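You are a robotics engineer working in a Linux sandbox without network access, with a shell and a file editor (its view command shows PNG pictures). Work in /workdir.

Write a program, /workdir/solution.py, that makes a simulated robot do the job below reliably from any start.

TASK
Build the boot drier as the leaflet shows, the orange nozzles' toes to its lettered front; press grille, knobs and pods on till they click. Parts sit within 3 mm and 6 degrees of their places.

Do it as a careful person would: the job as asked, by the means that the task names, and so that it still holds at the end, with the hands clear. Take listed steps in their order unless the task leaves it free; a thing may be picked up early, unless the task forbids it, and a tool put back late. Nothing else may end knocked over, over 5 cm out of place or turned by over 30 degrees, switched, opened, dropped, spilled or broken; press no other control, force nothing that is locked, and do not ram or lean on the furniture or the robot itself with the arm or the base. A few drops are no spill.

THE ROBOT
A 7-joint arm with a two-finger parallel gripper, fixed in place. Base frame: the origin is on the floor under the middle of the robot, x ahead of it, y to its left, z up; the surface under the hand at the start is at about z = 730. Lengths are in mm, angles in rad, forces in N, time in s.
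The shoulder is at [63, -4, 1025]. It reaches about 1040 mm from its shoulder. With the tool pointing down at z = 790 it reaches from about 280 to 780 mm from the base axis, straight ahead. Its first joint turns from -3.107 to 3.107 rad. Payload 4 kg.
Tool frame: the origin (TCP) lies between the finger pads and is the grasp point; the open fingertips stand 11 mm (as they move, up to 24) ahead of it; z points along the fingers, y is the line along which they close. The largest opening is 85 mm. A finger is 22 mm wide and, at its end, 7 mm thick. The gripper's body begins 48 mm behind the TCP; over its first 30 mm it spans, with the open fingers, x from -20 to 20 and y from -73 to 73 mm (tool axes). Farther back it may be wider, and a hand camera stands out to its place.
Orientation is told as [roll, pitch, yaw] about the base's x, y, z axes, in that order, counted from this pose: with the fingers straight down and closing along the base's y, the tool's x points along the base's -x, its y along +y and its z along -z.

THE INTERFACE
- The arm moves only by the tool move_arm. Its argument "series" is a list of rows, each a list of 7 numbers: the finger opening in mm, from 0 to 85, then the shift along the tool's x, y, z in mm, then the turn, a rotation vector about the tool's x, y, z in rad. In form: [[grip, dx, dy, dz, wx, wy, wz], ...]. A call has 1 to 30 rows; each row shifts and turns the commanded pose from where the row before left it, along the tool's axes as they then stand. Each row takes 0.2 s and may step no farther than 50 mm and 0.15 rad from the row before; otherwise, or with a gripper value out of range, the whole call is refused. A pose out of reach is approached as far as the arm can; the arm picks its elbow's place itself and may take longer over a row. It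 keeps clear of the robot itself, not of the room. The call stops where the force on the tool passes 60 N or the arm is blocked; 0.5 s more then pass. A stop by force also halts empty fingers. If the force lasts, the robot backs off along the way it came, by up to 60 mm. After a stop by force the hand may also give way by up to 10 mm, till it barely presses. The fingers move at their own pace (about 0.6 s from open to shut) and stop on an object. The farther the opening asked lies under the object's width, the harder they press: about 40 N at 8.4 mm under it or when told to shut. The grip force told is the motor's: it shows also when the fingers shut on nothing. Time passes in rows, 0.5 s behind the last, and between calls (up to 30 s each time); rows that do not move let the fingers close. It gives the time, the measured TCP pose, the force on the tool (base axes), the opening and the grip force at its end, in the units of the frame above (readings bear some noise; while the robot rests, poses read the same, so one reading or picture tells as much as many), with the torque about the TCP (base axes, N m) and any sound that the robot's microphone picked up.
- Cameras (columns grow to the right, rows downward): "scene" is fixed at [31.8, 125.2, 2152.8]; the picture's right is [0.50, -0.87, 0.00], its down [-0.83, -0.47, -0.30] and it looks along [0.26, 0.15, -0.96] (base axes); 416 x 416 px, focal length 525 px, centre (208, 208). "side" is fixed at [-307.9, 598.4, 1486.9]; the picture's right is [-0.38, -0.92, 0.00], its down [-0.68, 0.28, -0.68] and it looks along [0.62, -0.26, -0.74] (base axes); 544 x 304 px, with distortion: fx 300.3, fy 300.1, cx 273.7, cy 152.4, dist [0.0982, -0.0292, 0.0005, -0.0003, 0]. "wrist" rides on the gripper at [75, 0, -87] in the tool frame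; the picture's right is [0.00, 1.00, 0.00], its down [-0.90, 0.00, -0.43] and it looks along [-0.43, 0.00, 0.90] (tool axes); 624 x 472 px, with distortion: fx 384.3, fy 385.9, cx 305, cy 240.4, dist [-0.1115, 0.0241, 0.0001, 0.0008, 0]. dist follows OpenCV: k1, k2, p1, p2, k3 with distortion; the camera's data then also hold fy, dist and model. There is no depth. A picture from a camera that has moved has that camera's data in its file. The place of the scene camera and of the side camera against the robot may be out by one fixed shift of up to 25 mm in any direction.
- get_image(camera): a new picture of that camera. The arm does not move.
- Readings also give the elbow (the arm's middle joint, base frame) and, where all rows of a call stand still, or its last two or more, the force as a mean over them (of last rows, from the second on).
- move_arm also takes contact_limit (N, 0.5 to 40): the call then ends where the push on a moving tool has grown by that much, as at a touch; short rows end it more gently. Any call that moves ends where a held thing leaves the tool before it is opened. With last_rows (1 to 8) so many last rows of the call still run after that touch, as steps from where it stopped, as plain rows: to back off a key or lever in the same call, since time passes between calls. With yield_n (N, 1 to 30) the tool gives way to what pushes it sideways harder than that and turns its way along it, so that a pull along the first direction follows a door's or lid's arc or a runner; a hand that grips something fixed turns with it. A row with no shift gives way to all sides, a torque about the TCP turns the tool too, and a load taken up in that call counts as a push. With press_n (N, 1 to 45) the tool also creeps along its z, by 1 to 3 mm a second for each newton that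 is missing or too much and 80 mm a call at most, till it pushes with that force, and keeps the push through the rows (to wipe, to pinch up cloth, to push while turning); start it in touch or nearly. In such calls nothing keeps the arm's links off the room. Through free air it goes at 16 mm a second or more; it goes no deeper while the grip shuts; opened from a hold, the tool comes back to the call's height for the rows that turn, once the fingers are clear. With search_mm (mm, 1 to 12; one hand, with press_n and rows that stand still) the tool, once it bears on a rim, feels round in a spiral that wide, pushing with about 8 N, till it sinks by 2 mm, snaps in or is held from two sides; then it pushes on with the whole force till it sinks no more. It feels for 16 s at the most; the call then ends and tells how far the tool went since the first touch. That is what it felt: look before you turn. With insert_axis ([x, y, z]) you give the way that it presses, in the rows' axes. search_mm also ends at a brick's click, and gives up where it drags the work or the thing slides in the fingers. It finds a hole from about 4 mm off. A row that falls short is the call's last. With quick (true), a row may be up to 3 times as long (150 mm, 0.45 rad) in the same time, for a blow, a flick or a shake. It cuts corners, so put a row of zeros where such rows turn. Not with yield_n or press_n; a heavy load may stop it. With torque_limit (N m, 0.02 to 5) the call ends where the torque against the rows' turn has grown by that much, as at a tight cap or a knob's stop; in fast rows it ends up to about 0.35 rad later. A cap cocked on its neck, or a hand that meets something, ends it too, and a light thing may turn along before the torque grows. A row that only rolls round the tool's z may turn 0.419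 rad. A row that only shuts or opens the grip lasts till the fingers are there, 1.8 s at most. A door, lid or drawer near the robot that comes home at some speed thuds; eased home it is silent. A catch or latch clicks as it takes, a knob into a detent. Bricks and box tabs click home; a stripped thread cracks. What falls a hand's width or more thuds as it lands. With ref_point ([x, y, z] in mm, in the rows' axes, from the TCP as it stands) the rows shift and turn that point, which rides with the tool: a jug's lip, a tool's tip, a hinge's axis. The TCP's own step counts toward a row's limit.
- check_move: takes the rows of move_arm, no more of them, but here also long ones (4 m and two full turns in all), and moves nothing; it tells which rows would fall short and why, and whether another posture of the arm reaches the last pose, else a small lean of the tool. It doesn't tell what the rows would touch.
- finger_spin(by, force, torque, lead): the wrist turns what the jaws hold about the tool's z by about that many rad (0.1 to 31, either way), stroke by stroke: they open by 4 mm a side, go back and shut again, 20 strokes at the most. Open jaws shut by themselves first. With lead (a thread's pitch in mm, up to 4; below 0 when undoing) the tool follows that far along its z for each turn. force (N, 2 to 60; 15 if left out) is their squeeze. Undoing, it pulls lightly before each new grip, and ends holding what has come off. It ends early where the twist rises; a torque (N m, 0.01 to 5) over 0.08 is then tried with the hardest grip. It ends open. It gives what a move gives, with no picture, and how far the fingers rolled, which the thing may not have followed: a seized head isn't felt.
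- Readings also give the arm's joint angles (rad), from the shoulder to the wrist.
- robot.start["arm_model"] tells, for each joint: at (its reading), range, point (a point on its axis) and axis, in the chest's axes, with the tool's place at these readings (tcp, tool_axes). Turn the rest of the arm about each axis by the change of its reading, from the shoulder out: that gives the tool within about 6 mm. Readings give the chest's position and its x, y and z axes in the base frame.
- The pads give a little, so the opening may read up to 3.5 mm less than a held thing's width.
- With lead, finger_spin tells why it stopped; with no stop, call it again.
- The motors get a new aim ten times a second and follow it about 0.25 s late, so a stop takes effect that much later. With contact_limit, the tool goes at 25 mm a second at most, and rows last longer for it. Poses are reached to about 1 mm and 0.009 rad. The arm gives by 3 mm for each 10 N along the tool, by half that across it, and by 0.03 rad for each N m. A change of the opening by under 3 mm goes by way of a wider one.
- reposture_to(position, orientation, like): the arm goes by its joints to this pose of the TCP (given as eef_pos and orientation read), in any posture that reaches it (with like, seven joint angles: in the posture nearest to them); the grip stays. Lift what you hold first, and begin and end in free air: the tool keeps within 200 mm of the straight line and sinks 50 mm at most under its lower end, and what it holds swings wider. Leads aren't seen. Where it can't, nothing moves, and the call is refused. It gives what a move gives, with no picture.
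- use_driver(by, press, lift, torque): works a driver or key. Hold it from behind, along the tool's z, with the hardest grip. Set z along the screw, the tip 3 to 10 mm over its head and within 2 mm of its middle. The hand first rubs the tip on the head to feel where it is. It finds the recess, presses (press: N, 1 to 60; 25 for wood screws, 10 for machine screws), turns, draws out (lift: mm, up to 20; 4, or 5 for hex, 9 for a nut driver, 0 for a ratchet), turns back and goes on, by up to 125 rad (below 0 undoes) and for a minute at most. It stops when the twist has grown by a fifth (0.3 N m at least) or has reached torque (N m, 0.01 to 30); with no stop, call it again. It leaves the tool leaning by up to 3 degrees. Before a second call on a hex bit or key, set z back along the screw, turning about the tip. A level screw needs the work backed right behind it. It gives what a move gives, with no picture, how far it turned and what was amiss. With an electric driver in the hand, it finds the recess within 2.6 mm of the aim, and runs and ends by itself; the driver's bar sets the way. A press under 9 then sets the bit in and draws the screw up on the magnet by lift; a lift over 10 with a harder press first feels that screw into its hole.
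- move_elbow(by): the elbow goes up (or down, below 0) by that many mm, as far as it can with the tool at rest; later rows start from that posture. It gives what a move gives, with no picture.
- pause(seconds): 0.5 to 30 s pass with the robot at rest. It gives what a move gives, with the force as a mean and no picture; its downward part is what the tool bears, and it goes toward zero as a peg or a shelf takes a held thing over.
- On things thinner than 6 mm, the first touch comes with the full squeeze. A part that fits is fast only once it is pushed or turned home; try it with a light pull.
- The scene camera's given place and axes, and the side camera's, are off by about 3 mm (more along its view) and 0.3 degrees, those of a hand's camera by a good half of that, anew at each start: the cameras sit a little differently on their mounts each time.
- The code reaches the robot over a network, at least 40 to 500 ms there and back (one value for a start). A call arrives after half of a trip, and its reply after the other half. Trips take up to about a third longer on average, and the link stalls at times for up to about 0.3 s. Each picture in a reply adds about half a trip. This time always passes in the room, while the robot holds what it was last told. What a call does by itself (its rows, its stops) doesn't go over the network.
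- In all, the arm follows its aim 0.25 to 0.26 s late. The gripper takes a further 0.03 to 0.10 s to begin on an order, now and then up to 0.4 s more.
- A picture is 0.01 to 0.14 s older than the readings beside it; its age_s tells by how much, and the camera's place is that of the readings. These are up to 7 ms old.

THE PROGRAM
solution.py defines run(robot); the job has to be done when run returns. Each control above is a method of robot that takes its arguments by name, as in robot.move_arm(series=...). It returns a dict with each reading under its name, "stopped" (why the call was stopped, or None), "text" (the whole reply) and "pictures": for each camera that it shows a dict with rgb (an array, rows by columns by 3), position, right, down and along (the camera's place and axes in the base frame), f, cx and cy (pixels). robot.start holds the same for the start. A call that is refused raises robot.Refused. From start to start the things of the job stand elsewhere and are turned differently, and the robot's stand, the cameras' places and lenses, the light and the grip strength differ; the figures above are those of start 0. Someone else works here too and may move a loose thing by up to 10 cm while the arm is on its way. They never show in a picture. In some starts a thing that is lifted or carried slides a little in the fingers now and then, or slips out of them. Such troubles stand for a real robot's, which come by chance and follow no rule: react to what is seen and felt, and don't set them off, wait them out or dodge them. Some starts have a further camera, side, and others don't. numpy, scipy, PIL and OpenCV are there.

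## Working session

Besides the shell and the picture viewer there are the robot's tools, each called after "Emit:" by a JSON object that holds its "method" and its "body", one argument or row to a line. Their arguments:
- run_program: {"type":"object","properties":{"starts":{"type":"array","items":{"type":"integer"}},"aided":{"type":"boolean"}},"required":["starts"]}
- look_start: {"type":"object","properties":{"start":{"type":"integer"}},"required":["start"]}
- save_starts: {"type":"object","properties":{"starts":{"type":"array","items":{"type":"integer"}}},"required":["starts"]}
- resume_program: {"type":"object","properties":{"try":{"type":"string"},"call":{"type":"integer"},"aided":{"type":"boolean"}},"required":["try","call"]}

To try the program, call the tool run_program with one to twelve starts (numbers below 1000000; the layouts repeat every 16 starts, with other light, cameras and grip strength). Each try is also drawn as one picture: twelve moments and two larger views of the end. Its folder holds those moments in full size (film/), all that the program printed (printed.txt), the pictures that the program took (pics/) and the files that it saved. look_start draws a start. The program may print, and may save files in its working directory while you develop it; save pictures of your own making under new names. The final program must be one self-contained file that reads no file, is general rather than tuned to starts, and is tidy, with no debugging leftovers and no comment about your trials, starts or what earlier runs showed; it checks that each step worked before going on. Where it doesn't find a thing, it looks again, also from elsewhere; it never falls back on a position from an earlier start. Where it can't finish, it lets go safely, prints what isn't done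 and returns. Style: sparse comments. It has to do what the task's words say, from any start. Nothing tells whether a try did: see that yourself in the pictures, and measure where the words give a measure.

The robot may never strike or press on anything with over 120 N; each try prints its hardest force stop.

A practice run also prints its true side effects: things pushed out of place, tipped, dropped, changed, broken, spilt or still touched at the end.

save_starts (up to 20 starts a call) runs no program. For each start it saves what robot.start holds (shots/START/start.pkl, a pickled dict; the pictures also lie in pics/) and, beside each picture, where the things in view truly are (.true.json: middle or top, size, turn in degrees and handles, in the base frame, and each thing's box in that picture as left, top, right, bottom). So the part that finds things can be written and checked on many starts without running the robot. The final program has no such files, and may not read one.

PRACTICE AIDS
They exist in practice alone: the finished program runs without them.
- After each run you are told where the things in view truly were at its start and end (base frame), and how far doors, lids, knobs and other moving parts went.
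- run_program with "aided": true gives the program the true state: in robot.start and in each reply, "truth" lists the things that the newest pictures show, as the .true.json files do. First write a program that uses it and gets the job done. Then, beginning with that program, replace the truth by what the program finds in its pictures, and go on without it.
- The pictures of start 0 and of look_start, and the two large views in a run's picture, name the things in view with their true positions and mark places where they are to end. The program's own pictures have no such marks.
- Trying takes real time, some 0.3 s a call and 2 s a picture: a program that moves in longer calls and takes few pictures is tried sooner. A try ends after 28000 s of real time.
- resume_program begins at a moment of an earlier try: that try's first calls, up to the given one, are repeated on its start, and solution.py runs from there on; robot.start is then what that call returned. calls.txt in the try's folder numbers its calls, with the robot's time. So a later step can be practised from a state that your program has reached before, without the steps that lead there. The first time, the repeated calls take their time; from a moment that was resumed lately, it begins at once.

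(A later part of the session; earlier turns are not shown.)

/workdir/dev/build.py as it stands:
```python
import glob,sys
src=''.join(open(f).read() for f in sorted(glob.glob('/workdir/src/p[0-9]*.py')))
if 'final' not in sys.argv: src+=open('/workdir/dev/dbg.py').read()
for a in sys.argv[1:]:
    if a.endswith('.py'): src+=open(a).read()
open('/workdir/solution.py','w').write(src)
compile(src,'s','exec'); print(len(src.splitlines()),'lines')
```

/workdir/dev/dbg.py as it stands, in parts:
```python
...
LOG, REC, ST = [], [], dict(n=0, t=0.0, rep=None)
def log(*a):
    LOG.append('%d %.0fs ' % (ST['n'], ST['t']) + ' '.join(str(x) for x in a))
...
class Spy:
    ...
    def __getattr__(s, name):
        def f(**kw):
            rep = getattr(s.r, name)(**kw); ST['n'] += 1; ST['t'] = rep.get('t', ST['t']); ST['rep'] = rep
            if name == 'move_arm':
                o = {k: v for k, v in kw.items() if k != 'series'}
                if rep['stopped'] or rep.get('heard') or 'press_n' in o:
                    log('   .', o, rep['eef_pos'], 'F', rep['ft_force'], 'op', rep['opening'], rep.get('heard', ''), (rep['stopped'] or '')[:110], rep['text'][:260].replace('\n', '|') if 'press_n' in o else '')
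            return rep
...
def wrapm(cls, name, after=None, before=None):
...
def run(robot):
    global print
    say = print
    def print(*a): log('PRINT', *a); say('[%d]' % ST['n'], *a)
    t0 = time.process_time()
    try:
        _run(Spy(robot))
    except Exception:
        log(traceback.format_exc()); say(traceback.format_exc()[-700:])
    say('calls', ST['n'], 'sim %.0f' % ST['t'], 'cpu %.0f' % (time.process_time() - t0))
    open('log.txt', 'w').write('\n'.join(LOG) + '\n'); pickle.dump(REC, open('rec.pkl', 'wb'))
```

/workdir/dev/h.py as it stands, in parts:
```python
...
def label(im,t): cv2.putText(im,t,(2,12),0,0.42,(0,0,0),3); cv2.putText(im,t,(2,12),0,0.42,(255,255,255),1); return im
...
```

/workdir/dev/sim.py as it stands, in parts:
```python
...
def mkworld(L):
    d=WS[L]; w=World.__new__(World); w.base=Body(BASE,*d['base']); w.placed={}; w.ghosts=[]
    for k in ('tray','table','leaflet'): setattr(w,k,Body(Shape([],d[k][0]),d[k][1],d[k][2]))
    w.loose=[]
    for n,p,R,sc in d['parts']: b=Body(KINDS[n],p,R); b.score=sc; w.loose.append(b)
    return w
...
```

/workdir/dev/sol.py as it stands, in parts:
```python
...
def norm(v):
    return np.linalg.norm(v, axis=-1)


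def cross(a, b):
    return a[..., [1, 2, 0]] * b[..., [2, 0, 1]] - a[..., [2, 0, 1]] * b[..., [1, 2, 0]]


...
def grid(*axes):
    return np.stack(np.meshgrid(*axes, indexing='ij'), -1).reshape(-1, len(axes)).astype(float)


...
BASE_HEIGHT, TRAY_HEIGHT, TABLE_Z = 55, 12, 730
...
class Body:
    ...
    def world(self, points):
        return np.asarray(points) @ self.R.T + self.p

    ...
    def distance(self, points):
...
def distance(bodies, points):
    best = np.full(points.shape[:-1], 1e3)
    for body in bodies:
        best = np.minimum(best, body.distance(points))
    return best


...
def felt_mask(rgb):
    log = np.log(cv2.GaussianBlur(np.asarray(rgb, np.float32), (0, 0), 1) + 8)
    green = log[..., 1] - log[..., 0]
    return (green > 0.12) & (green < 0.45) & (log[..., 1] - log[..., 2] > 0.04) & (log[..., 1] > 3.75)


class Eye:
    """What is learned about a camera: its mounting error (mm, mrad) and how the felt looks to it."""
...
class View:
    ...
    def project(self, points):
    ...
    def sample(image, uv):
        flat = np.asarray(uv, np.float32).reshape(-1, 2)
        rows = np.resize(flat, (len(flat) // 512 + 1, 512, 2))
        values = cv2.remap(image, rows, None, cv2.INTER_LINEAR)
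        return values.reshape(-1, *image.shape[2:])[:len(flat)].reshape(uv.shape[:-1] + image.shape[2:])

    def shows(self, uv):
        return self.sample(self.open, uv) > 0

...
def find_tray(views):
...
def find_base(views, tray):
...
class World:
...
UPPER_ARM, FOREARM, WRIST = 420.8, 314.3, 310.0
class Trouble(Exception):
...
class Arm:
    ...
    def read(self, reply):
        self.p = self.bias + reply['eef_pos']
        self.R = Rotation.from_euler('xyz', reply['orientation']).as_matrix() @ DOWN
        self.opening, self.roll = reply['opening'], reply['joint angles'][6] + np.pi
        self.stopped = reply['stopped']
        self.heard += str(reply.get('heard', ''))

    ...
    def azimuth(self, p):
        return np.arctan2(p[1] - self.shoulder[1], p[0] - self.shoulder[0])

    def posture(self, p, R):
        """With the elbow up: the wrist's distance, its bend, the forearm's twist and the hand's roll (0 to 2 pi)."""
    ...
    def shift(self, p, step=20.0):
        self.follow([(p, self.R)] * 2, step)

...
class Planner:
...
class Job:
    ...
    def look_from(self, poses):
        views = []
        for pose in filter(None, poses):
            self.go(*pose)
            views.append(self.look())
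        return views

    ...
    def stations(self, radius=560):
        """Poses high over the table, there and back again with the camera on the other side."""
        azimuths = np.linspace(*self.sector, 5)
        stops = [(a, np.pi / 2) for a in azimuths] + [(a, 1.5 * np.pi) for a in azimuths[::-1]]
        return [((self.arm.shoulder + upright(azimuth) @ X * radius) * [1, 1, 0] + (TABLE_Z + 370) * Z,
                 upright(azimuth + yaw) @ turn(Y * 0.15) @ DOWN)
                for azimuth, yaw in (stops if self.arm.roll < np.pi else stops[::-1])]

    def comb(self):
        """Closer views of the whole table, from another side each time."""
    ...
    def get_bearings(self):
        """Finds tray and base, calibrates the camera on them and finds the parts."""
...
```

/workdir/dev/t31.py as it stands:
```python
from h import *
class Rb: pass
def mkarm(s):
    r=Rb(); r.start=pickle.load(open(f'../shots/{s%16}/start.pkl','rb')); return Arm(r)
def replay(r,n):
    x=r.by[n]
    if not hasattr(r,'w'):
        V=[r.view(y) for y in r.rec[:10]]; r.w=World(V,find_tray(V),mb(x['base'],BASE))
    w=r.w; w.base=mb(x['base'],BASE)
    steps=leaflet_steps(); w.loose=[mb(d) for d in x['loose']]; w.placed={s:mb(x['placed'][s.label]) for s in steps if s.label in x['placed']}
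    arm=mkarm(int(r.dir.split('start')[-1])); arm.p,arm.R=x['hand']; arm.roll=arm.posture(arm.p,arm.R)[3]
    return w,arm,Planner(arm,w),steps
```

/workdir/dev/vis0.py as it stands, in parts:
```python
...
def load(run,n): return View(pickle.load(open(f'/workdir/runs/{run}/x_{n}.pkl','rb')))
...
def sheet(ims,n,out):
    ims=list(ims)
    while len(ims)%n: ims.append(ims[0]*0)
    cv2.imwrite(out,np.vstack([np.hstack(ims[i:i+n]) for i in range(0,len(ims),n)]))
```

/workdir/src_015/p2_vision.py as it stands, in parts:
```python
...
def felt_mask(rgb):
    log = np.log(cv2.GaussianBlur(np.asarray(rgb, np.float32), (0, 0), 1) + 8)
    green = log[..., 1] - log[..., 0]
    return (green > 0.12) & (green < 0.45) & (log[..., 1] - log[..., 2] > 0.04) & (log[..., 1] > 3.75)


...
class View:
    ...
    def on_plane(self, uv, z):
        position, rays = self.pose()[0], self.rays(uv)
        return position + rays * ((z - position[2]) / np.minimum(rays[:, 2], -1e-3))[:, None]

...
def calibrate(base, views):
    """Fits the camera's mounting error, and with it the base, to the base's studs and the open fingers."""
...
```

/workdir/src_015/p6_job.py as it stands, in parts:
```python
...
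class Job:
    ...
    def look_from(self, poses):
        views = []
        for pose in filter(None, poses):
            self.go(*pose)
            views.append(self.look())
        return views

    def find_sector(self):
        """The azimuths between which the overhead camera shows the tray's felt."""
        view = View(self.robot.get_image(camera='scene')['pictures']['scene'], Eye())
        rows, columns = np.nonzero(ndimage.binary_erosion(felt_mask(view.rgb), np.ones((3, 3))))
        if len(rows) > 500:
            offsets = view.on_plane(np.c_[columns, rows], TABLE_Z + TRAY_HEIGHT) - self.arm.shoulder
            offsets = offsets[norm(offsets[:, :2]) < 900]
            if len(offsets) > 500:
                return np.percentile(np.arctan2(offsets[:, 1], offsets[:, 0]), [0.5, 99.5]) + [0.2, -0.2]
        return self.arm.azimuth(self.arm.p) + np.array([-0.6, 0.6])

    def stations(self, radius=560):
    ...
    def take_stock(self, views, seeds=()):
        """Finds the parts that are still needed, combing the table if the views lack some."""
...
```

```bash
cd /workdir
cat > dev/x_probe.py <<'E'

def _q(v, job):
    q = np.array(ST['rep']['joint angles']); e = np.array(ST['rep']['elbow']) - job.arm.shoulder
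    w = job.arm.p - WRIST * job.arm.R[:, 2] - job.arm.shoulder
    log('Q', q.round(2), 'az%.2f' % np.arctan2(w[1], w[0]), 'side%.0f' % (e @ cross(Z, w) / norm(w[:2])), 'wr', int(norm(w[:2])), int(w[2]))
wrapm(Job, 'look', _q)
def _work(job):
    log(job.robot.start['arm_model']['range'], job.robot.start['arm_model']['axis'], job.robot.start['arm_model']['at'], job.robot.start['arm_model']['point'])
    job.get_bearings()
    for k in range(7):
        job.comb(); job.look_from(job.stations())
Job.work = _work
E
python dev/build.py dev/x_probe.py
```

```text
1916 lines
```

Emit:
{"method": "run_program", "body": {
  "starts": [46],
  "aided": true
}}

```text
start 46: the program ran to its end; ended at 6 s after 4 calls; force stops 0; side effects: none; picture: runs/017_start46/film.png
truly, at the start (base frame, mm): black riser pipe middle [611.0, 239.0, 789.0], turned -90.0 degrees; drip cup middle [340.0, 50.0, 750.0], turned -1.0 degrees; black riser pipe middle [611.0, 379.0, 789.0], turned -90.0 degrees; drip cup middle [325.0, 127.0, 750.0], turned 94.0 degrees; grey extension pipe middle [611.0, 309.0, 779.0], turned -90.0 degrees; boot nozzle middle [477.0, 382.0, 775.0], turned -90.0 degrees; cone nozzle middle [524.0, 305.0, 783.0], turned -90.0 degrees; black riser pipe middle [422.0, -31.0, 789.0], turned -109.0 degrees; drip cup middle [382.0, -166.0, 750.0], turned 28.0 degrees; black riser pipe middle [394.0, -482.0, 777.0], turned -167.0 degrees; drip cup middle [309.0, -476.0, 738.0], turned -90.0 degrees; grey extension pipe middle [464.0, -314.0, 779.0], turned 116.0 degrees; boot nozzle middle [573.0, -469.0, 763.0], turned 106.0 degrees; cone nozzle middle [547.0, -322.0, 783.0], turned 63.0 degrees; air filter middle [425.0, 171.0, 751.0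], turned 77.0 degrees; scent pod middle [542.0, 252.0, 758.0], turned -163.0 degrees
truly, at the end (base frame, mm): black riser pipe middle [611.0, 239.0, 789.0], turned -90.0 degrees; drip cup middle [340.0, 50.0, 750.0], turned -1.0 degrees; black riser pipe middle [611.0, 379.0, 789.0], turned -90.0 degrees; drip cup middle [325.0, 127.0, 750.0], turned 94.0 degrees; grey extension pipe middle [611.0, 309.0, 779.0], turned -90.0 degrees; boot nozzle middle [477.0, 382.0, 775.0], turned -90.0 degrees; cone nozzle middle [524.0, 305.0, 783.0], turned -90.0 degrees; black riser pipe middle [422.0, -31.0, 789.0], turned -109.0 degrees; drip cup middle [382.0, -166.0, 750.0], turned 28.0 degrees; black riser pipe middle [394.0, -482.0, 777.0], turned -167.0 degrees; drip cup middle [309.0, -476.0, 738.0], turned -90.0 degrees; grey extension pipe middle [464.0, -314.0, 779.0], turned 116.0 degrees; boot nozzle middle [573.0, -469.0, 763.0], turned 106.0 degrees; cone nozzle middle [547.0, -322.0, 783.0], turned 63.0 degrees; air filter middle [425.0, 171.0, 751.0], turned 77.0 degrees; scent pod middle [542.0, 252.0, 758.0], turned -163.0 degrees
[4] Stopped: 'joint angles'
[4] Not done: blue knob, red knob, filter, left pod, right pod, grille, rear left riser, rear right riser, front left riser, front right riser, rear left cup, rear right cup, front left cup, front right cup, left extension, right extension, left cone, right cone, left boot, right boot.
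calls 4 sim 6 cpu 0
```

```bash
cd /workdir; python - <<'E'
s=open('dev/dbg.py').read()
s=s.replace("""ST['rep'] = rep
""","""ST['rep'] = rep
            if 'joint angles' in rep: ST['q'], ST['elbow'] = rep['joint angles'], rep['elbow']; ST.setdefault('Q', []).append([ST['n'], *rep['joint angles'], *rep['elbow'], *rep['eef_pos'], *rep['orientation']])
""")
s=s.replace("""pickle.dump(REC, open('rec.pkl', 'wb'))""","""pickle.dump(REC, open('rec.pkl', 'wb')); pickle.dump(np.array(ST.get('Q')), open('q.pkl', 'wb'))""")
open('dev/dbg.py','w').write(s)
s=open('dev/x_probe.py').read().replace("ST['rep']['joint angles']","ST['q']").replace("ST['rep']['elbow']","ST['elbow']"); open('dev/x_probe.py','w').write(s)
E
python dev/build.py dev/x_probe.py
```

```text
1917 lines
```

Emit:
{"method": "run_program", "body": {
  "starts": [46],
  "aided": true
}}

```text
start 46: the program ran to its end; ended at 961 s after 690 calls; force stops 0; side effects: none; picture: runs/018_start46/film.png
truly, at the start (base frame, mm): black riser pipe middle [611.0, 239.0, 789.0], turned -90.0 degrees; drip cup middle [340.0, 50.0, 750.0], turned -1.0 degrees; black riser pipe middle [611.0, 379.0, 789.0], turned -90.0 degrees; drip cup middle [325.0, 127.0, 750.0], turned 94.0 degrees; grey extension pipe middle [611.0, 309.0, 779.0], turned -90.0 degrees; boot nozzle middle [477.0, 382.0, 775.0], turned -90.0 degrees; cone nozzle middle [524.0, 305.0, 783.0], turned -90.0 degrees; black riser pipe middle [422.0, -31.0, 789.0], turned -109.0 degrees; drip cup middle [382.0, -166.0, 750.0], turned 28.0 degrees; black riser pipe middle [394.0, -482.0, 777.0], turned -167.0 degrees; drip cup middle [309.0, -476.0, 738.0], turned -90.0 degrees; grey extension pipe middle [464.0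, -314.0, 779.0], turned 116.0 degrees; boot nozzle middle [573.0, -469.0, 763.0], turned 106.0 degrees; cone nozzle middle [547.0, -322.0, 783.0], turned 63.0 degrees; air filter middle [425.0, 171.0, 751.0], turned 77.0 degrees; scent pod middle [542.0, 252.0, 758.0], turned -163.0 degrees
truly, at the end (base frame, mm): black riser pipe middle [611.0, 239.0, 789.0], turned -90.0 degrees; drip cup middle [340.0, 50.0, 750.0], turned -1.0 degrees; black riser pipe middle [611.0, 379.0, 789.0], turned -90.0 degrees; drip cup middle [325.0, 127.0, 750.0], turned 94.0 degrees; grey extension pipe middle [611.0, 309.0, 779.0], turned -90.0 degrees; boot nozzle middle [477.0, 382.0, 775.0], turned -90.0 degrees; cone nozzle middle [524.0, 305.0, 783.0], turned -90.0 degrees; black riser pipe middle [422.0, -31.0, 789.0], turned -109.0 degrees; drip cup middle [382.0, -166.0, 750.0], turned 28.0 degrees; black riser pipe middle [394.0, -482.0, 777.0], turned -167.0 degrees; drip cup middle [309.0, -476.0, 738.0], turned -90.0 degrees; grey extension pipe middle [464.0, -314.0, 779.0], turned 116.0 degrees; boot nozzle middle [573.0, -469.0, 763.0], turned 106.0 degrees; cone nozzle middle [547.0, -322.0, 783.0], turned 63.0 degrees; air filter middle [425.0, 171.0, 751.0], turned 77.0 degrees; scent pod middle [542.0, 252.0, 758.0], turned -163.0 degrees
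[690] Not done: blue knob, red knob, filter, left pod, right pod, grille, rear left riser, rear right riser, front left riser, front right riser, rear left cup, rear right cup, front left cup, front right cup, left extension, right extension, left cone, right cone, left boot, right boot.
calls 690 sim 961 cpu 16
```

```bash
cd /workdir; head -1 runs/018_start46/log.txt | cut -c1-900; grep " Q " runs/018_start46/log.txt | tr -s ' ' | sed -n '1,42p' | cut -d' ' -f1,4-; echo; grep " Q " runs/018_start46/log.txt | sed 's/.*side//' | cut -d' ' -f1 | tr '\n' ' '
```

```text
0 0s [[-3.05433, 3.05433], [-2.19911, 2.19911], [-3.05433, 3.05433], [0.03491, 2.53073], [-3.05433, 3.05433], [-2.04204, 2.04204], [-3.05433, 3.05433]] [[0.0, 0.0, 1.0], [-0.4281, 0.9037, 0.0], [-0.3939, -0.1866, -0.9], [-0.5971, 0.7964, 0.0962], [-0.7935, -0.604, 0.075], [-0.6057, 0.7957, -0.0005], [-0.0005, 0.0003, 1.0]] [0.44244, 0.45099, -0.22253, 1.20498, 0.09721, 1.49557, 2.49146] [[60.0, 0.0, -128.4], [62.3, -4.9, 0.0], [147.9, 28.6, 189.3], [227.0, 73.0, 379.3], [388.5, 203.9, 364.3], [472.5, 268.1, 356.3], [472.5, 268.2, 188.9]]
4 [-0.73 0.65 0.35 0.79 -0.36 1.76 1.74] az-0.87 side27 wr 562 383
7 [ 0.05 0.64 0.12 0.8 -0.22 1.72 1.66] az0.00 side6 wr 564 379
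10 [ 0.83 0.62 -0.08 0.82 -0.11 1.71 1.62] az0.86 side-15 wr 556 384
13 [ 1.61 0.67 -0.3 0.76 0.04 1.72 1.53] az1.72 side-34 wr 567 379
16 [ 2.22 0.82 -1.16 0.79 0.62 1.8 1.24] az2.58 side-113 wr 557 382
19 [ 2.52 0.71 -0.63 0.76 0.55 1.8 -1.82] az2.75 side-67 wr 563 385
22 [ 2.2 0.68 0.8 0.83 -0.33 1.74 -1.36] az1.89 side75 wr 558 382
25 [ 1.36 0.74 0.97 0.78 -0.47 1.79 -1.31] az1.02 side85 wr 566 384
28 [ 0.56 0.76 1.11 0.85 -0.54 1.78 -1.25] az0.16 side104 wr 560 378
31 [-0.29 0.78 1.2 0.83 -0.61 1.82 -1.22] az-0.70 side109 wr 560 382
34 [ 1.96 0.91 1.06 1.38 -0.34 1.21 -1.44] az1.43 side160 wr 551 168
37 [ 2.1 0.73 1.21 1.85 -0.27 1.02 -1.46] az1.35 side188 wr 425 169
40 [ 2.15 0.68 1.51 2.2 -0.3 0.93 -1.41] az1.14 side223 wr 314 166
43 [ 1.72 0.67 1.65 2.3 -0.27 0.95 -1.46] az0.62 side233 wr 276 169
46 [ 0.87 0.7 1.51 2.17 -0.32 0.95 -1.39] az-0.12 side223 wr 323 169
49 [ 0.21 0.82 1.33 1.86 -0.4 1.05 -1.32] az-0.58 side214 wr 424 165
52 [-0.31 0.99 1.2 1.33 -0.47 1.28 -1.34] az-0.85 side175 wr 564 169
55 [-0.3 1.13 1.1 0.8 -0.51 1.51 -1.45] az-0.62 side113 wr 661 167
58 [ 0.18 0.96 1.16 1.35 -0.43 1.26 -1.38] az-0.36 side171 wr 559 168
61 [ 0.65 0.77 1.24 1.59 -0.3 1.22 -1.38] az-0.04 side181 wr 480 218
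64 [ 1.11 0.7 1.25 1.7 -0.24 1.17 -1.44] az0.36 side181 wr 448 218
67 [ 1.37 0.73 1.17 1.59 -0.24 1.2 -1.44] az0.70 side169 wr 479 218
70 [ 1.47 0.89 1.03 1.39 -0.31 1.21 -1.47] az0.95 side154 wr 550 167
73 [ 1.39 1.08 0.91 0.82 -0.34 1.47 -1.52] az1.10 side99 wr 658 169
76 [ 0.8 0.93 0.4 0.96 -0.43 0.88 0.23] az0.64 side47 wr 634 167
79 [ 0.68 0.73 0.39 1.36 -0.43 0.69 0.31] az0.46 side52 wr 553 171
82 [ 0.5 0.61 0.42 1.62 -0.49 0.55 0.4 ] az0.24 side57 wr 490 164
85 [ 0.31 0.59 0.48 1.68 -0.56 0.54 0.46] az-0.00 side67 wr 473 165
88 [ 0.07 0.63 0.52 1.59 -0.58 0.61 0.46] az-0.25 side74 wr 495 170
91 [-0.17 0.76 0.57 1.37 -0.62 0.72 0.44] az-0.48 side83 wr 553 167
94 [-0.42 0.98 0.63 0.92 -0.66 0.96 0.32] az-0.66 side73 wr 642 169
97 [-0.73 0.64 0.35 0.8 -0.36 1.76 1.75] az-0.87 side28 wr 562 382
100 [ 0.06 0.65 0.16 0.78 -0.24 1.74 1.68] az0.01 side7 wr 567 379
103 [ 0.83 0.64 -0.08 0.78 -0.11 1.73 1.61] az0.86 side-15 wr 561 385
106 [ 1.63 0.65 -0.26 0.81 0.01 1.7 1.54] az1.73 side-30 wr 562 376
109 [ 2.23 0.83 -1.18 0.78 0.65 1.81 1.24] az2.58 side-116 wr 560 382
112 [ 2.52 0.72 -0.65 0.76 0.56 1.8 -1.83] az2.75 side-70 wr 563 382
115 [ 2.2 0.69 0.8 0.83 -0.34 1.73 -1.36] az1.89 side72 wr 559 381
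118 [ 1.36 0.74 0.97 0.78 -0.46 1.8 -1.31] az1.03 side86 wr 566 386
121 [ 0.56 0.75 1.09 0.86 -0.53 1.77 -1.25] az0.16 side106 wr 560 376
124 [-0.3 0.78 1.18 0.81 -0.6 1.82 -1.24] az-0.69 side105 wr 563 383
127 [ 1.6 0.73 0.95 1.53 -0.62 1.2 -1.5 ] az1.06 side141 wr 505 195

27 6 -15 -34 -113 -67 75 85 104 109 160 188 223 233 223 214 175 113 171 181 181 169 154 99 47 52 57 67 74 83 73 28 7 -15 -30 -116 -70 72 86 106 105 141 115 -54 128 130 110 97 77 135 118 58 31 84 76 56 30 53 53 50 33 68 23 1 -18 -38 -116 -61 79 94 103 110 27 34 18 -6 25 72 76 72 77 49 39 43 54 33 57 42 59 36 34 13 64 36 18 -4 -24 -108 -66 73 91 100 107 -44 -37 2 -37 138 103 150 132 94 107 110 94 113 105 73 83 109 87 84 67 68 82 64 41 -29 -116 -128 -139 -137 -132 -125 -183 -150 -150 -150 -128 -202 -194 -100 -179 -148 -137 -145 -162 -91 -71 -79 -53 -136 -120 -65 -128 -128 -130 -129 -133 -128 -84 79 86 99 114 -0 1 -1 -15 1 276 254 236 251 285 47 61 56 52 75 29 55 58 74 77 65 72 55 31 11 -110 -58 74 85 100 109 152 132 89 35 96 139 78 67 115 100 41 58 114 92 66 67 81 64 49 44 67 21 -1 -23 -43 -114 -73 73 89 100 113 
```

```bash
cd /workdir
cd dev; cat > t54.py <<'E'
from t31 import *
import os
ims=[]
for d in sorted(glob.glob('../runs/01[45]_start*')):
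    rec=pickle.load(open(d+'/rec.pkl','rb')); s=int(d.split('start')[-1]); arm=mkarm(s)
    az=[arm.azimuth(r['hand'][0]) for r in rec[:10]]; t=rec[-1]['tray']
    c=[arm.azimuth(t['p']+t['R']@[x,y,0]) for x in (-425,425) for y in (-177,177)]
    print(s,np.round([min(az),max(az)],2),'tray',np.round([min(c),max(c)],2))
    fs=sorted(glob.glob(d+'/pics/*_scene.png'))
    if fs:
        im=cv2.imread(fs[-1]); m=ndimage.binary_erosion(felt_mask(im[...,::-1]),np.ones((3,3))); im[m]=(255,0,255); ims.append(label(cv2.resize(im,(260,260)),str(s)))
sheet(ims,5)
E
python t54.py; cd ..
cat > dev/x_probe.py <<'E'

def run(robot):
    arm = Arm(robot)
    def show(t, r): print(t, r['t'], r['joint angles'], r['eef_pos'], r['orientation'], r['elbow'], r['stopped'], r['text'].split('elbow:')[-1][25:200].split('chest')[0].replace('\n', '|')); arm.read(r)
    show('elbow', robot.move_elbow(by=300))
    show('elbow', robot.move_elbow(by=300))
    try: arm.shift(arm.p + 200 * Z, 45)
    except Trouble as e: print(e)
    r = robot.pause(seconds=0.5); show('up', r)
    try:
        show('repost', robot.reposture_to(position=r['eef_pos'], orientation=r['orientation'], like=[arm.azimuth(arm.p), 0.6, 0, 1.0, 0, 1.5, arm.posture(arm.p, arm.R)[3] - np.pi]))
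    except robot.Refused as e: print('refused', e)
    show('elbow', robot.move_elbow(by=-60))
    show('elbow', robot.move_elbow(by=300))
    show('elbow', robot.move_elbow(by=300))
E
python dev/build.py dev/x_probe.py
```

```text
32 [0.12 1.49] tray [-0.11  1.77]
33 [0.37 1.53] tray [0.04 1.85]
34 [0.09 1.41] tray [-0.17  1.71]
35 [-0.77  0.7 ] tray [-1.06  1.05]
36 [0.23 1.32] tray [-0.04  1.69]
37 [-0.93  0.6 ] tray [-1.19  1.09]
38 [0.05 1.41] tray [-0.17  1.71]
39 [0.29 1.36] tray [-0.03  1.69]
40 [0.13 1.51] tray [-0.11  1.77]
41 [0.21 1.58] tray [-0.04  1.81]
42 [-0.67  0.87] tray [-0.94  1.14]
43 [-0.58  0.86] tray [-0.91  1.15]
44 [-0.6   0.85] tray [-0.93  1.13]
45 [0.17 1.44] tray [-0.11  1.76]
46 [-0.78  2.67] tray [-1.05  1.05]
47 [-0.72  0.96] tray [-1.05  1.22]
1920 lines
```

Emit:
{"method": "resume_program", "body": {
  "try": "015_start46",
  "call": 716
}}

```text
start 46: the program ran to its end; ended at 1038 s after 8 calls; force stops 0; side effects: airer knob0 on the floor; picture: runs/019_start46/film.png
truly, at the start (base frame, mm): black riser pipe middle [611.0, 239.0, 789.0], turned -90.0 degrees; drip cup middle [340.0, 50.0, 750.0], turned -1.0 degrees; black riser pipe middle [611.0, 379.0, 789.0], turned -90.0 degrees; drip cup middle [325.0, 127.0, 750.0], turned 94.0 degrees; grey extension pipe middle [611.0, 309.0, 779.0], turned -90.0 degrees; boot nozzle middle [477.0, 382.0, 775.0], turned -90.0 degrees; cone nozzle middle [524.0, 305.0, 783.0], turned -90.0 degrees; black riser pipe middle [422.0, -31.0, 789.0], turned -109.0 degrees; drip cup middle [382.0, -166.0, 750.0], turned 28.0 degrees; black riser pipe middle [394.0, -482.0, 777.0], turned -167.0 degrees; drip cup middle [309.0, -476.0, 738.0], turned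 -90.0 degrees; grey extension pipe middle [464.0, -314.0, 779.0], turned 116.0 degrees; boot nozzle middle [573.0, -469.0, 763.0], turned 106.0 degrees; cone nozzle middle [547.0, -322.0, 783.0], turned 63.0 degrees; air filter middle [425.0, 171.0, 751.0], turned 77.0 degrees; scent pod middle [542.0, 252.0, 758.0], turned -163.0 degrees
truly, at the end (base frame, mm): black riser pipe middle [611.0, 239.0, 789.0], turned -90.0 degrees; drip cup middle [340.0, 50.0, 750.0], turned -1.0 degrees; black riser pipe middle [611.0, 379.0, 789.0], turned -90.0 degrees; drip cup middle [325.0, 127.0, 750.0], turned 94.0 degrees; grey extension pipe middle [611.0, 309.0, 779.0], turned -90.0 degrees; boot nozzle middle [477.0, 382.0, 775.0], turned -90.0 degrees; cone nozzle middle [524.0, 305.0, 783.0], turned -90.0 degrees; black riser pipe middle [422.0, -31.0, 789.0], turned -109.0 degrees; drip cup middle [382.0, -166.0, 750.0], turned 28.0 degrees; black riser pipe middle [394.0, -482.0, 777.0], turned -167.0 degrees; drip cup middle [309.0, -476.0, 738.0], turned -90.0 degrees; grey extension pipe middle [464.0, -314.0, 779.0], turned 116.0 degrees; boot nozzle middle [573.0, -469.0, 763.0], turned 106.0 degrees; cone nozzle middle [547.0, -322.0, 783.0], turned 63.0 degrees; air filter middle [425.0, 171.0, 751.0], turned 77.0 degrees; scent pod middle [542.0, 252.0, 758.0], turned -163.0 degrees
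elbow 1022.5 [3.061, -1.098, 1.656, 1.487, 1.093, 1.529, -2.801] [489.5, 292.5, 906.3] [-0.002, -0.003, 1.716] [430.1, -16.7, 1224.6] None ut of reach, approached as far as the arm can: row 1|
elbow 1023.3 [3.061, -1.098, 1.656, 1.487, 1.093, 1.529, -2.801] [489.4, 292.5, 906.2] [-0.002, -0.003, 1.716] [431.2, -18.8, 1223.1] None ut of reach, approached as far as the arm can: row 1|
the arm fell short
up 1025.3 [3.06, -1.038, 1.628, 1.422, 1.042, 1.587, -2.766] [491.8, 291.7, 947.8] [-0.009, -0.007, 1.709] [417.8, -16.5, 1244.1] None hest position: [0.2, -0.1, 1024.7]|
repost 1033.0 [0.394, 0.599, -0.337, 1.388, 0.204, 1.176, -2.189] [491.4, 291.7, 947.7] [-0.011, -0.005, 1.707] [280.3, 83.0, 1373.9] None est position: [0.2, -0.1, 1024.7]|
elbow 1035.2 [0.051, 0.82, -1.091, 1.374, 0.731, 1.36, -2.578] [491.4, 291.5, 947.9] [-0.013, -0.005, 1.707] [362.8, 8.4, 1315.5] None st position: [0.2, -0.1, 1024.7]|
elbow 1037.2 [0.349, 0.613, -0.419, 1.388, 0.257, 1.183, -2.227] [491.3, 292.0, 947.6] [-0.01, -0.007, 1.708] [290.7, 75.4, 1370.1] None t of reach, approached as far as the arm can: row 1|
elbow 1038.4 [0.452, 0.586, -0.237, 1.391, 0.143, 1.168, -2.14] [491.5, 291.6, 947.7] [-0.012, -0.005, 1.707] [268.8, 96.5, 1375.1] None t of reach, approached as far as the arm can: row 1|
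```

View /workdir/v/a.png

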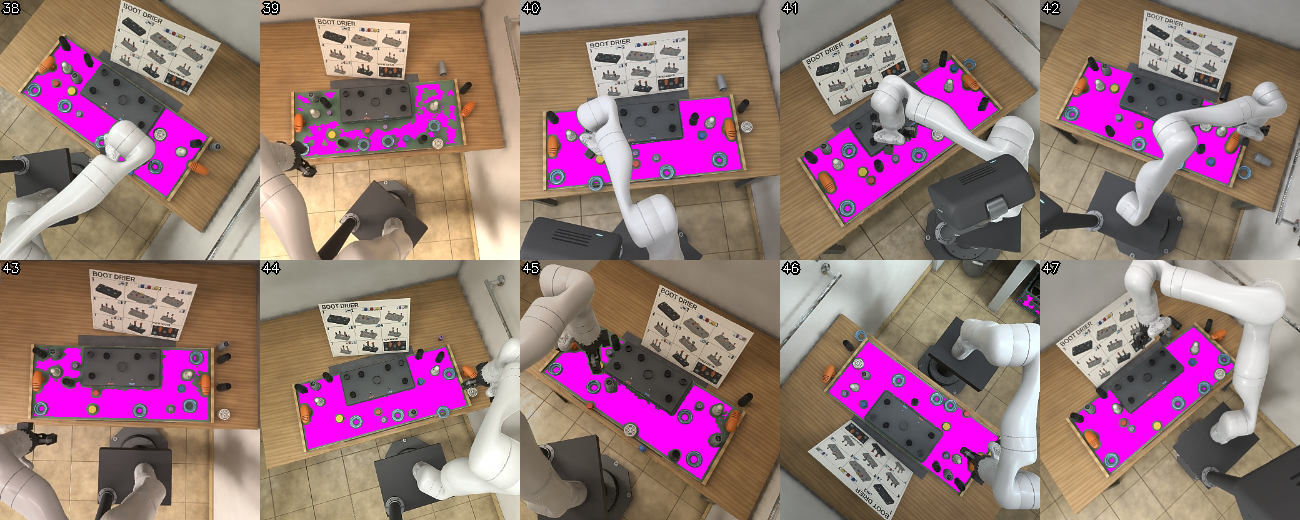

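Emit:
{"method": "save_starts", "body": {
  "starts": [1000,1001,1002,1003,1004,1005,1006,1007,1008,1009,1010,1011,1012,1013,1014,1015,1016,1017,1018,1019]
}}

```text
shots/1000: start.pkl, pics/000_scene.true.json, pics/000_wrist.true.json, pics/000_side.true.json
shots/1001: start.pkl, pics/000_scene.true.json, pics/000_wrist.true.json, pics/000_side.true.json
shots/1002: start.pkl, pics/000_scene.true.json, pics/000_wrist.true.json, pics/000_side.true.json
shots/1003: start.pkl, pics/000_scene.true.json, pics/000_wrist.true.json, pics/000_side.true.json
shots/1004: start.pkl, pics/000_scene.true.json, pics/000_wrist.true.json, pics/000_side.true.json
shots/1005: start.pkl, pics/000_scene.true.json, pics/000_wrist.true.json, pics/000_side.true.json
shots/1006: start.pkl, pics/000_scene.true.json, pics/000_wrist.true.json, pics/000_side.true.json
shots/1007: start.pkl, pics/000_scene.true.json, pics/000_wrist.true.json, pics/000_side.true.json
shots/1008: start.pkl, pics/000_scene.true.json, pics/000_wrist.true.json, pics/000_side.true.json
shots/1009: start.pkl, pics/000_scene.true.json, pics/000_wrist.true.json, pics/000_side.true.json
shots/1010: start.pkl, pics/000_scene.true.json, pics/000_wrist.true.json, pics/000_side.true.json
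shots/1011: start.pkl, pics/000_scene.true.json, pics/000_wrist.true.json, pics/000_side.true.json
shots/1012: start.pkl, pics/000_scene.true.json, pics/000_wrist.true.json, pics/000_side.true.json
shots/1013: start.pkl, pics/000_scene.true.json, pics/000_wrist.true.json, pics/000_side.true.json
shots/1014: start.pkl, pics/000_scene.true.json, pics/000_wrist.true.json, pics/000_side.true.json
shots/1015: start.pkl, pics/000_scene.true.json, pics/000_wrist.true.json, pics/000_side.true.json
shots/1016: start.pkl, pics/000_scene.true.json, pics/000_wrist.true.json, pics/000_side.true.json
shots/1017: start.pkl, pics/000_scene.true.json, pics/000_wrist.true.json, pics/000_side.true.json
shots/1018: start.pkl, pics/000_scene.true.json, pics/000_wrist.true.json, pics/000_side.true.json
shots/1019: start.pkl, pics/000_scene.true.json, pics/000_wrist.true.json, pics/000_side.true.json
```

Emit:
{"method": "save_starts", "body": {
  "starts": [1020,1021,1022,1023,1024,1025,1026,1027,1028,1029,1030,1031,1032,1033,1034,1035,1036,1037,1038,1039]
}}

```text
shots/1020: start.pkl, pics/000_scene.true.json, pics/000_wrist.true.json, pics/000_side.true.json
shots/1021: start.pkl, pics/000_scene.true.json, pics/000_wrist.true.json, pics/000_side.true.json
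shots/1022: start.pkl, pics/000_scene.true.json, pics/000_wrist.true.json, pics/000_side.true.json
shots/1023: start.pkl, pics/000_scene.true.json, pics/000_wrist.true.json, pics/000_side.true.json
shots/1024: start.pkl, pics/000_scene.true.json, pics/000_wrist.true.json, pics/000_side.true.json
shots/1025: start.pkl, pics/000_scene.true.json, pics/000_wrist.true.json, pics/000_side.true.json
shots/1026: start.pkl, pics/000_scene.true.json, pics/000_wrist.true.json, pics/000_side.true.json
shots/1027: start.pkl, pics/000_scene.true.json, pics/000_wrist.true.json, pics/000_side.true.json
shots/1028: start.pkl, pics/000_scene.true.json, pics/000_wrist.true.json, pics/000_side.true.json
shots/1029: start.pkl, pics/000_scene.true.json, pics/000_wrist.true.json, pics/000_side.true.json
shots/1030: start.pkl, pics/000_scene.true.json, pics/000_wrist.true.json, pics/000_side.true.json
shots/1031: start.pkl, pics/000_scene.true.json, pics/000_wrist.true.json, pics/000_side.true.json
shots/1032: start.pkl, pics/000_scene.true.json, pics/000_wrist.true.json, pics/000_side.true.json
shots/1033: start.pkl, pics/000_scene.true.json, pics/000_wrist.true.json, pics/000_side.true.json
shots/1034: start.pkl, pics/000_scene.true.json, pics/000_wrist.true.json, pics/000_side.true.json
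shots/1035: start.pkl, pics/000_scene.true.json, pics/000_wrist.true.json, pics/000_side.true.json
shots/1036: start.pkl, pics/000_scene.true.json, pics/000_wrist.true.json, pics/000_side.true.json
shots/1037: start.pkl, pics/000_scene.true.json, pics/000_wrist.true.json, pics/000_side.true.json
shots/1038: start.pkl, pics/000_scene.true.json, pics/000_wrist.true.json, pics/000_side.true.json
shots/1039: start.pkl, pics/000_scene.true.json, pics/000_wrist.true.json, pics/000_side.true.json
```

Emit:
{"method": "save_starts", "body": {
  "starts": [1040,1041,1042,1043,1044,1045,1046,1047,1048,1049,1050,1051,1052,1053,1054,1055,1056,1057,1058,1059]
}}

```text
shots/1040: start.pkl, pics/000_scene.true.json, pics/000_wrist.true.json, pics/000_side.true.json
shots/1041: start.pkl, pics/000_scene.true.json, pics/000_wrist.true.json, pics/000_side.true.json
shots/1042: start.pkl, pics/000_scene.true.json, pics/000_wrist.true.json, pics/000_side.true.json
shots/1043: start.pkl, pics/000_scene.true.json, pics/000_wrist.true.json, pics/000_side.true.json
shots/1044: start.pkl, pics/000_scene.true.json, pics/000_wrist.true.json, pics/000_side.true.json
shots/1045: start.pkl, pics/000_scene.true.json, pics/000_wrist.true.json, pics/000_side.true.json
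shots/1046: start.pkl, pics/000_scene.true.json, pics/000_wrist.true.json, pics/000_side.true.json
shots/1047: start.pkl, pics/000_scene.true.json, pics/000_wrist.true.json, pics/000_side.true.json
shots/1048: start.pkl, pics/000_scene.true.json, pics/000_wrist.true.json, pics/000_side.true.json
shots/1049: start.pkl, pics/000_scene.true.json, pics/000_wrist.true.json, pics/000_side.true.json
shots/1050: start.pkl, pics/000_scene.true.json, pics/000_wrist.true.json, pics/000_side.true.json
shots/1051: start.pkl, pics/000_scene.true.json, pics/000_wrist.true.json, pics/000_side.true.json
shots/1052: start.pkl, pics/000_scene.true.json, pics/000_wrist.true.json, pics/000_side.true.json
shots/1053: start.pkl, pics/000_scene.true.json, pics/000_wrist.true.json, pics/000_side.true.json
shots/1054: start.pkl, pics/000_scene.true.json, pics/000_wrist.true.json, pics/000_side.true.json
shots/1055: start.pkl, pics/000_scene.true.json, pics/000_wrist.true.json, pics/000_side.true.json
shots/1056: start.pkl, pics/000_scene.true.json, pics/000_wrist.true.json, pics/000_side.true.json
shots/1057: start.pkl, pics/000_scene.true.json, pics/000_wrist.true.json, pics/000_side.true.json
shots/1058: start.pkl, pics/000_scene.true.json, pics/000_wrist.true.json, pics/000_side.true.json
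shots/1059: start.pkl, pics/000_scene.true.json, pics/000_wrist.true.json, pics/000_side.true.json
```

```bash
cd /workdir/dev; cat > t55.py <<'E'
from sim import *
import os
rows=[]
for s in list(range(16))+list(range(1000,1060)):
    st=pickle.load(open(f'../shots/{s}/start.pkl','rb')); w=mkworld(s%16)
    for cam in ('scene','wrist'):
        v=View(st['pictures'][cam],Eye(),85 if cam=='wrist' else None)
        log=np.log(cv2.GaussianBlur(v.rgb.astype(np.float32),(0,0),1)+8)
        P=w.tray.world(grid(np.arange(-410,411,8),np.arange(-165,166,8),[0])); P=P[distance(w.loose+[w.base],P+20*Z)>25]
        uv=v.project(P); ok=v.shows(uv)&((P-v.given)@v.given_axes[2]>50)
        if ok.sum()<200: continue
        L=v.sample(log,uv[ok]); g=L[:,1]-(L[:,0]+L[:,2])/2; L=L[g>0.6*np.percentile(g,90)]
        m=np.median(L,0)
        P=w.tray.world(grid(np.r_[np.arange(-600,-470,8),np.arange(470,600,8)],np.arange(-150,250,8),[-12])); uv=v.project(P); ok=v.shows(uv)&((P-v.given)@v.given_axes[2]>50)
        W=v.sample(log,uv[ok]); gw=np.median(W[:,1]-(W[:,0]+W[:,2])/2) if ok.sum()>100 else np.nan
        rows.append((s,cam=='wrist',m[1]-m[0],m[1]-m[2],m[1]-(m[0]+m[2])/2,m[1],gw))
rows=np.array(rows,float)
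for c in (0,1):
    r=rows[rows[:,1]==c]; print(len(r)); print(np.nanpercentile(r[:,2:],[0,3,10,50,90,97,100],axis=0).round(2))
    for k in (2,3,4,5): o=np.argsort(r[:,k]); print(k,r[o[:3],0],r[o[-3:],0])
for d in sorted(glob.glob('../runs/01[45]_start*')):
    m=pickle.load(open(d+'/rec.pkl','rb'))[-1]['felt']; print(d[-2:],np.round([m[1]-m[0],m[1]-m[2],m[1]],2),end='; ')
E
python t55.py
```

```text
76
[[0.14 0.1  0.16 4.64 0.03]
 [0.15 0.12 0.17 4.69 0.04]
 [0.17 0.13 0.17 4.77 0.04]
 [0.2  0.17 0.19 4.9  0.06]
 [0.25 0.2  0.2  5.03 0.07]
 [0.27 0.21 0.21 5.08 0.08]
 [0.29 0.22 0.23 5.09 0.11]]
2 [  13.    1. 1024.] [1058.    8.    5.]
3 [5. 9. 2.] [1024. 1046.    0.]
4 [   2. 1035. 1015.] [1050.    6. 1046.]
5 [1050.    7. 1057.] [1056. 1034. 1035.]
76
[[0.11 0.05 0.15 4.63 0.04]
 [0.15 0.09 0.16 4.83 0.04]
 [0.16 0.12 0.16 4.91 0.05]
 [0.21 0.16 0.18 5.05 0.06]
 [0.25 0.19 0.2  5.16 0.08]
 [0.26 0.21 0.21 5.26 0.09]
 [0.27 0.23 0.22 5.32 0.1 ]]
2 [1056.    3. 1040.] [1005. 1051. 1019.]
3 [   9.    2. 1046.] [  15. 1024. 1013.]
4 [   9.    3. 1030.] [1042.    0. 1024.]
5 [1017.   15. 1040.] [1033. 1020.    0.]
32 [0.23 0.15 5.05]; 33 [0.19 0.16 4.89]; 34 [0.23 0.16 4.84]; 35 [0.22 0.13 5.06]; 36 [0.26 0.13 4.81]; 37 [0.19 0.15 4.9 ]; 38 [0.17 0.2  5.02]; 39 [0.22 0.16 4.89]; 40 [0.2  0.17 5.02]; 41 [0.22 0.15 4.84]; 42 [0.24 0.12 4.99]; 43 [0.14 0.21 4.94]; 44 [0.19 0.19 5.14]; 45 [0.22 0.17 4.93]; 46 [0.15 0.2  4.96]; 47 [0.21 0.15 5.07]; 
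```

```bash
cd /workdir; cat > dev/ed.py <<'E'
def sub(f,a,b):
    f='/workdir/src/'+f; s=open(f).read(); assert s.count(a)==1,(f,a,s.count(a)); open(f,'w').write(s.replace(a,b))
E
cd dev; python - <<'E'
from ed import sub
sub('p2_vision.py',"""    log = np.log(cv2.GaussianBlur(np.asarray(rgb, np.float32), (0, 0), 1) + 8)
    green = log[..., 1] - log[..., 0]
    return (green > 0.12) & (green < 0.45) & (log[..., 1] - log[..., 2] > 0.04) & (log[..., 1] > 3.75)
""","""    red, green, blue = cv2.split(np.log(cv2.GaussianBlur(np.asarray(rgb, np.float32), (0, 0), 1) + 8))
    return (np.abs(green - (red + blue) / 2 - 0.21) < 0.1) & (green > np.maximum(red + 0.04, blue)) & (green > 3.75)
""")
sub('p6_job.py','''    def find_sector(self):
        """The azimuths between which the overhead camera shows the tray's felt."""
        view = View(self.robot.get_image(camera='scene')['pictures']['scene'], Eye())
        rows, columns = np.nonzero(ndimage.binary_erosion(felt_mask(view.rgb), np.ones((3, 3))))
        if len(rows) > 500:
            offsets = view.on_plane(np.c_[columns, rows], TABLE_Z + TRAY_HEIGHT) - self.arm.shoulder
            offsets = offsets[norm(offsets[:, :2]) < 900]
            if len(offsets) > 500:
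                return np.percentile(np.arctan2(offsets[:, 1], offsets[:, 0]), [0.5, 99.5]) + [0.2, -0.2]
        return self.arm.azimuth(self.arm.p) + np.array([-0.6, 0.6])
''','''    def find_sector(self, tray):
        """The azimuths to sweep: over the tray if it is known, else over the felt that the overhead camera shows."""
        if tray:
            a, b, _ = tray.shape.solids[0][1]
            spots = tray.world(grid(np.arange(-a, a, 10), np.arange(-b, b, 10), [0]))
        else:
            view = View(self.robot.get_image(camera='scene')['pictures']['scene'], Eye())
            rows, columns = np.nonzero(ndimage.binary_erosion(felt_mask(view.rgb), np.ones((3, 3))))
            if len(rows) < 500:
                return self.arm.azimuth(self.arm.p) + np.array([-0.6, 0.6])
            spots = view.on_plane(np.c_[columns, rows], TABLE_Z + TRAY_HEIGHT)
            spots = spots[norm(spots - np.median(spots, 0)) < 640]
        return np.percentile(self.arm.azimuth(spots.T), [0.5, 99.5]) + [0.18, -0.18]
''')
sub('p6_job.py','''        views = []
        for radius in (560, 470, 620):
            self.sector = self.find_sector()
            views += self.look_from(self.stations(radius))
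            felt = np.vstack([np.log(v.smooth + 8)[felt_mask(v.rgb) & (v.open > 0)][::20] for v in views])
            if len(felt) < 1000:
                continue
            self.eye.felt = np.median(felt, 0)
            tray = find_tray(views)
            base = tray and find_base(views, tray)
            if base:
                self.world = World(views, tray, calibrate(base, views))
                self.planner = Planner(self.arm, self.world)
                return self.take_stock(views)
        raise Trouble('the base is nowhere to be seen')
''','''        views, base, self.sector = [], None, self.find_sector(None)
        for radius in (560, 470, 620):
            views += self.look_from(self.stations(radius))
            felt = np.vstack([np.log(v.smooth + 8)[felt_mask(v.rgb) & (v.open > 0)][::20] for v in views])
            self.eye.felt, self.eye.error = np.median(felt, 0) if len(felt) > 1000 else None, np.zeros(6)
            tray = None if self.eye.felt is None else find_tray(views)
            base = tray and find_base(views, tray)
            swept, self.sector = self.sector, self.find_sector(tray)
            if base and np.abs(self.sector - swept).max() < 0.3:
                break
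            for view in views:
                view.cache.clear()
        if not base:
            raise Trouble('the base is nowhere to be seen')
        self.world = World(views, tray, calibrate(base, views))
        self.planner = Planner(self.arm, self.world)
        self.take_stock(views)
'''.replace("self.eye.felt, self.eye.error = np.median(felt, 0) if len(felt) > 1000 else None, np.zeros(6)","self.eye.felt = np.median(felt, 0) if len(felt) > 1000 else None"))
E
cat > t56.py <<'E'
from sim import *
D=[]
for s in list(range(16))+list(range(1000,1060)):
    r=Rb(); r.start=pickle.load(open(f'../shots/{s}/start.pkl','rb')); r.get_image=lambda camera:r.start; w=mkworld(s%16)
    j=Job(r); d=j.find_sector(None)-j.find_sector(w.tray); D.append(d)
    if abs(d).max()>0.15: print(s,d,j.find_sector(w.tray))
print(np.percentile(D,[0,10,50,90,100],axis=0))
E
python t56.py
```

```text
9 [ 0.01 -0.21] [0.23 1.57]
1006 [0.16 0.03] [-0.81  0.8 ]
1022 [-0.01 -0.26] [-0.81  0.8 ]
[[-0.07 -0.26]
 [-0.04 -0.07]
 [-0.   -0.03]
 [ 0.03  0.02]
 [ 0.16  0.04]]
```

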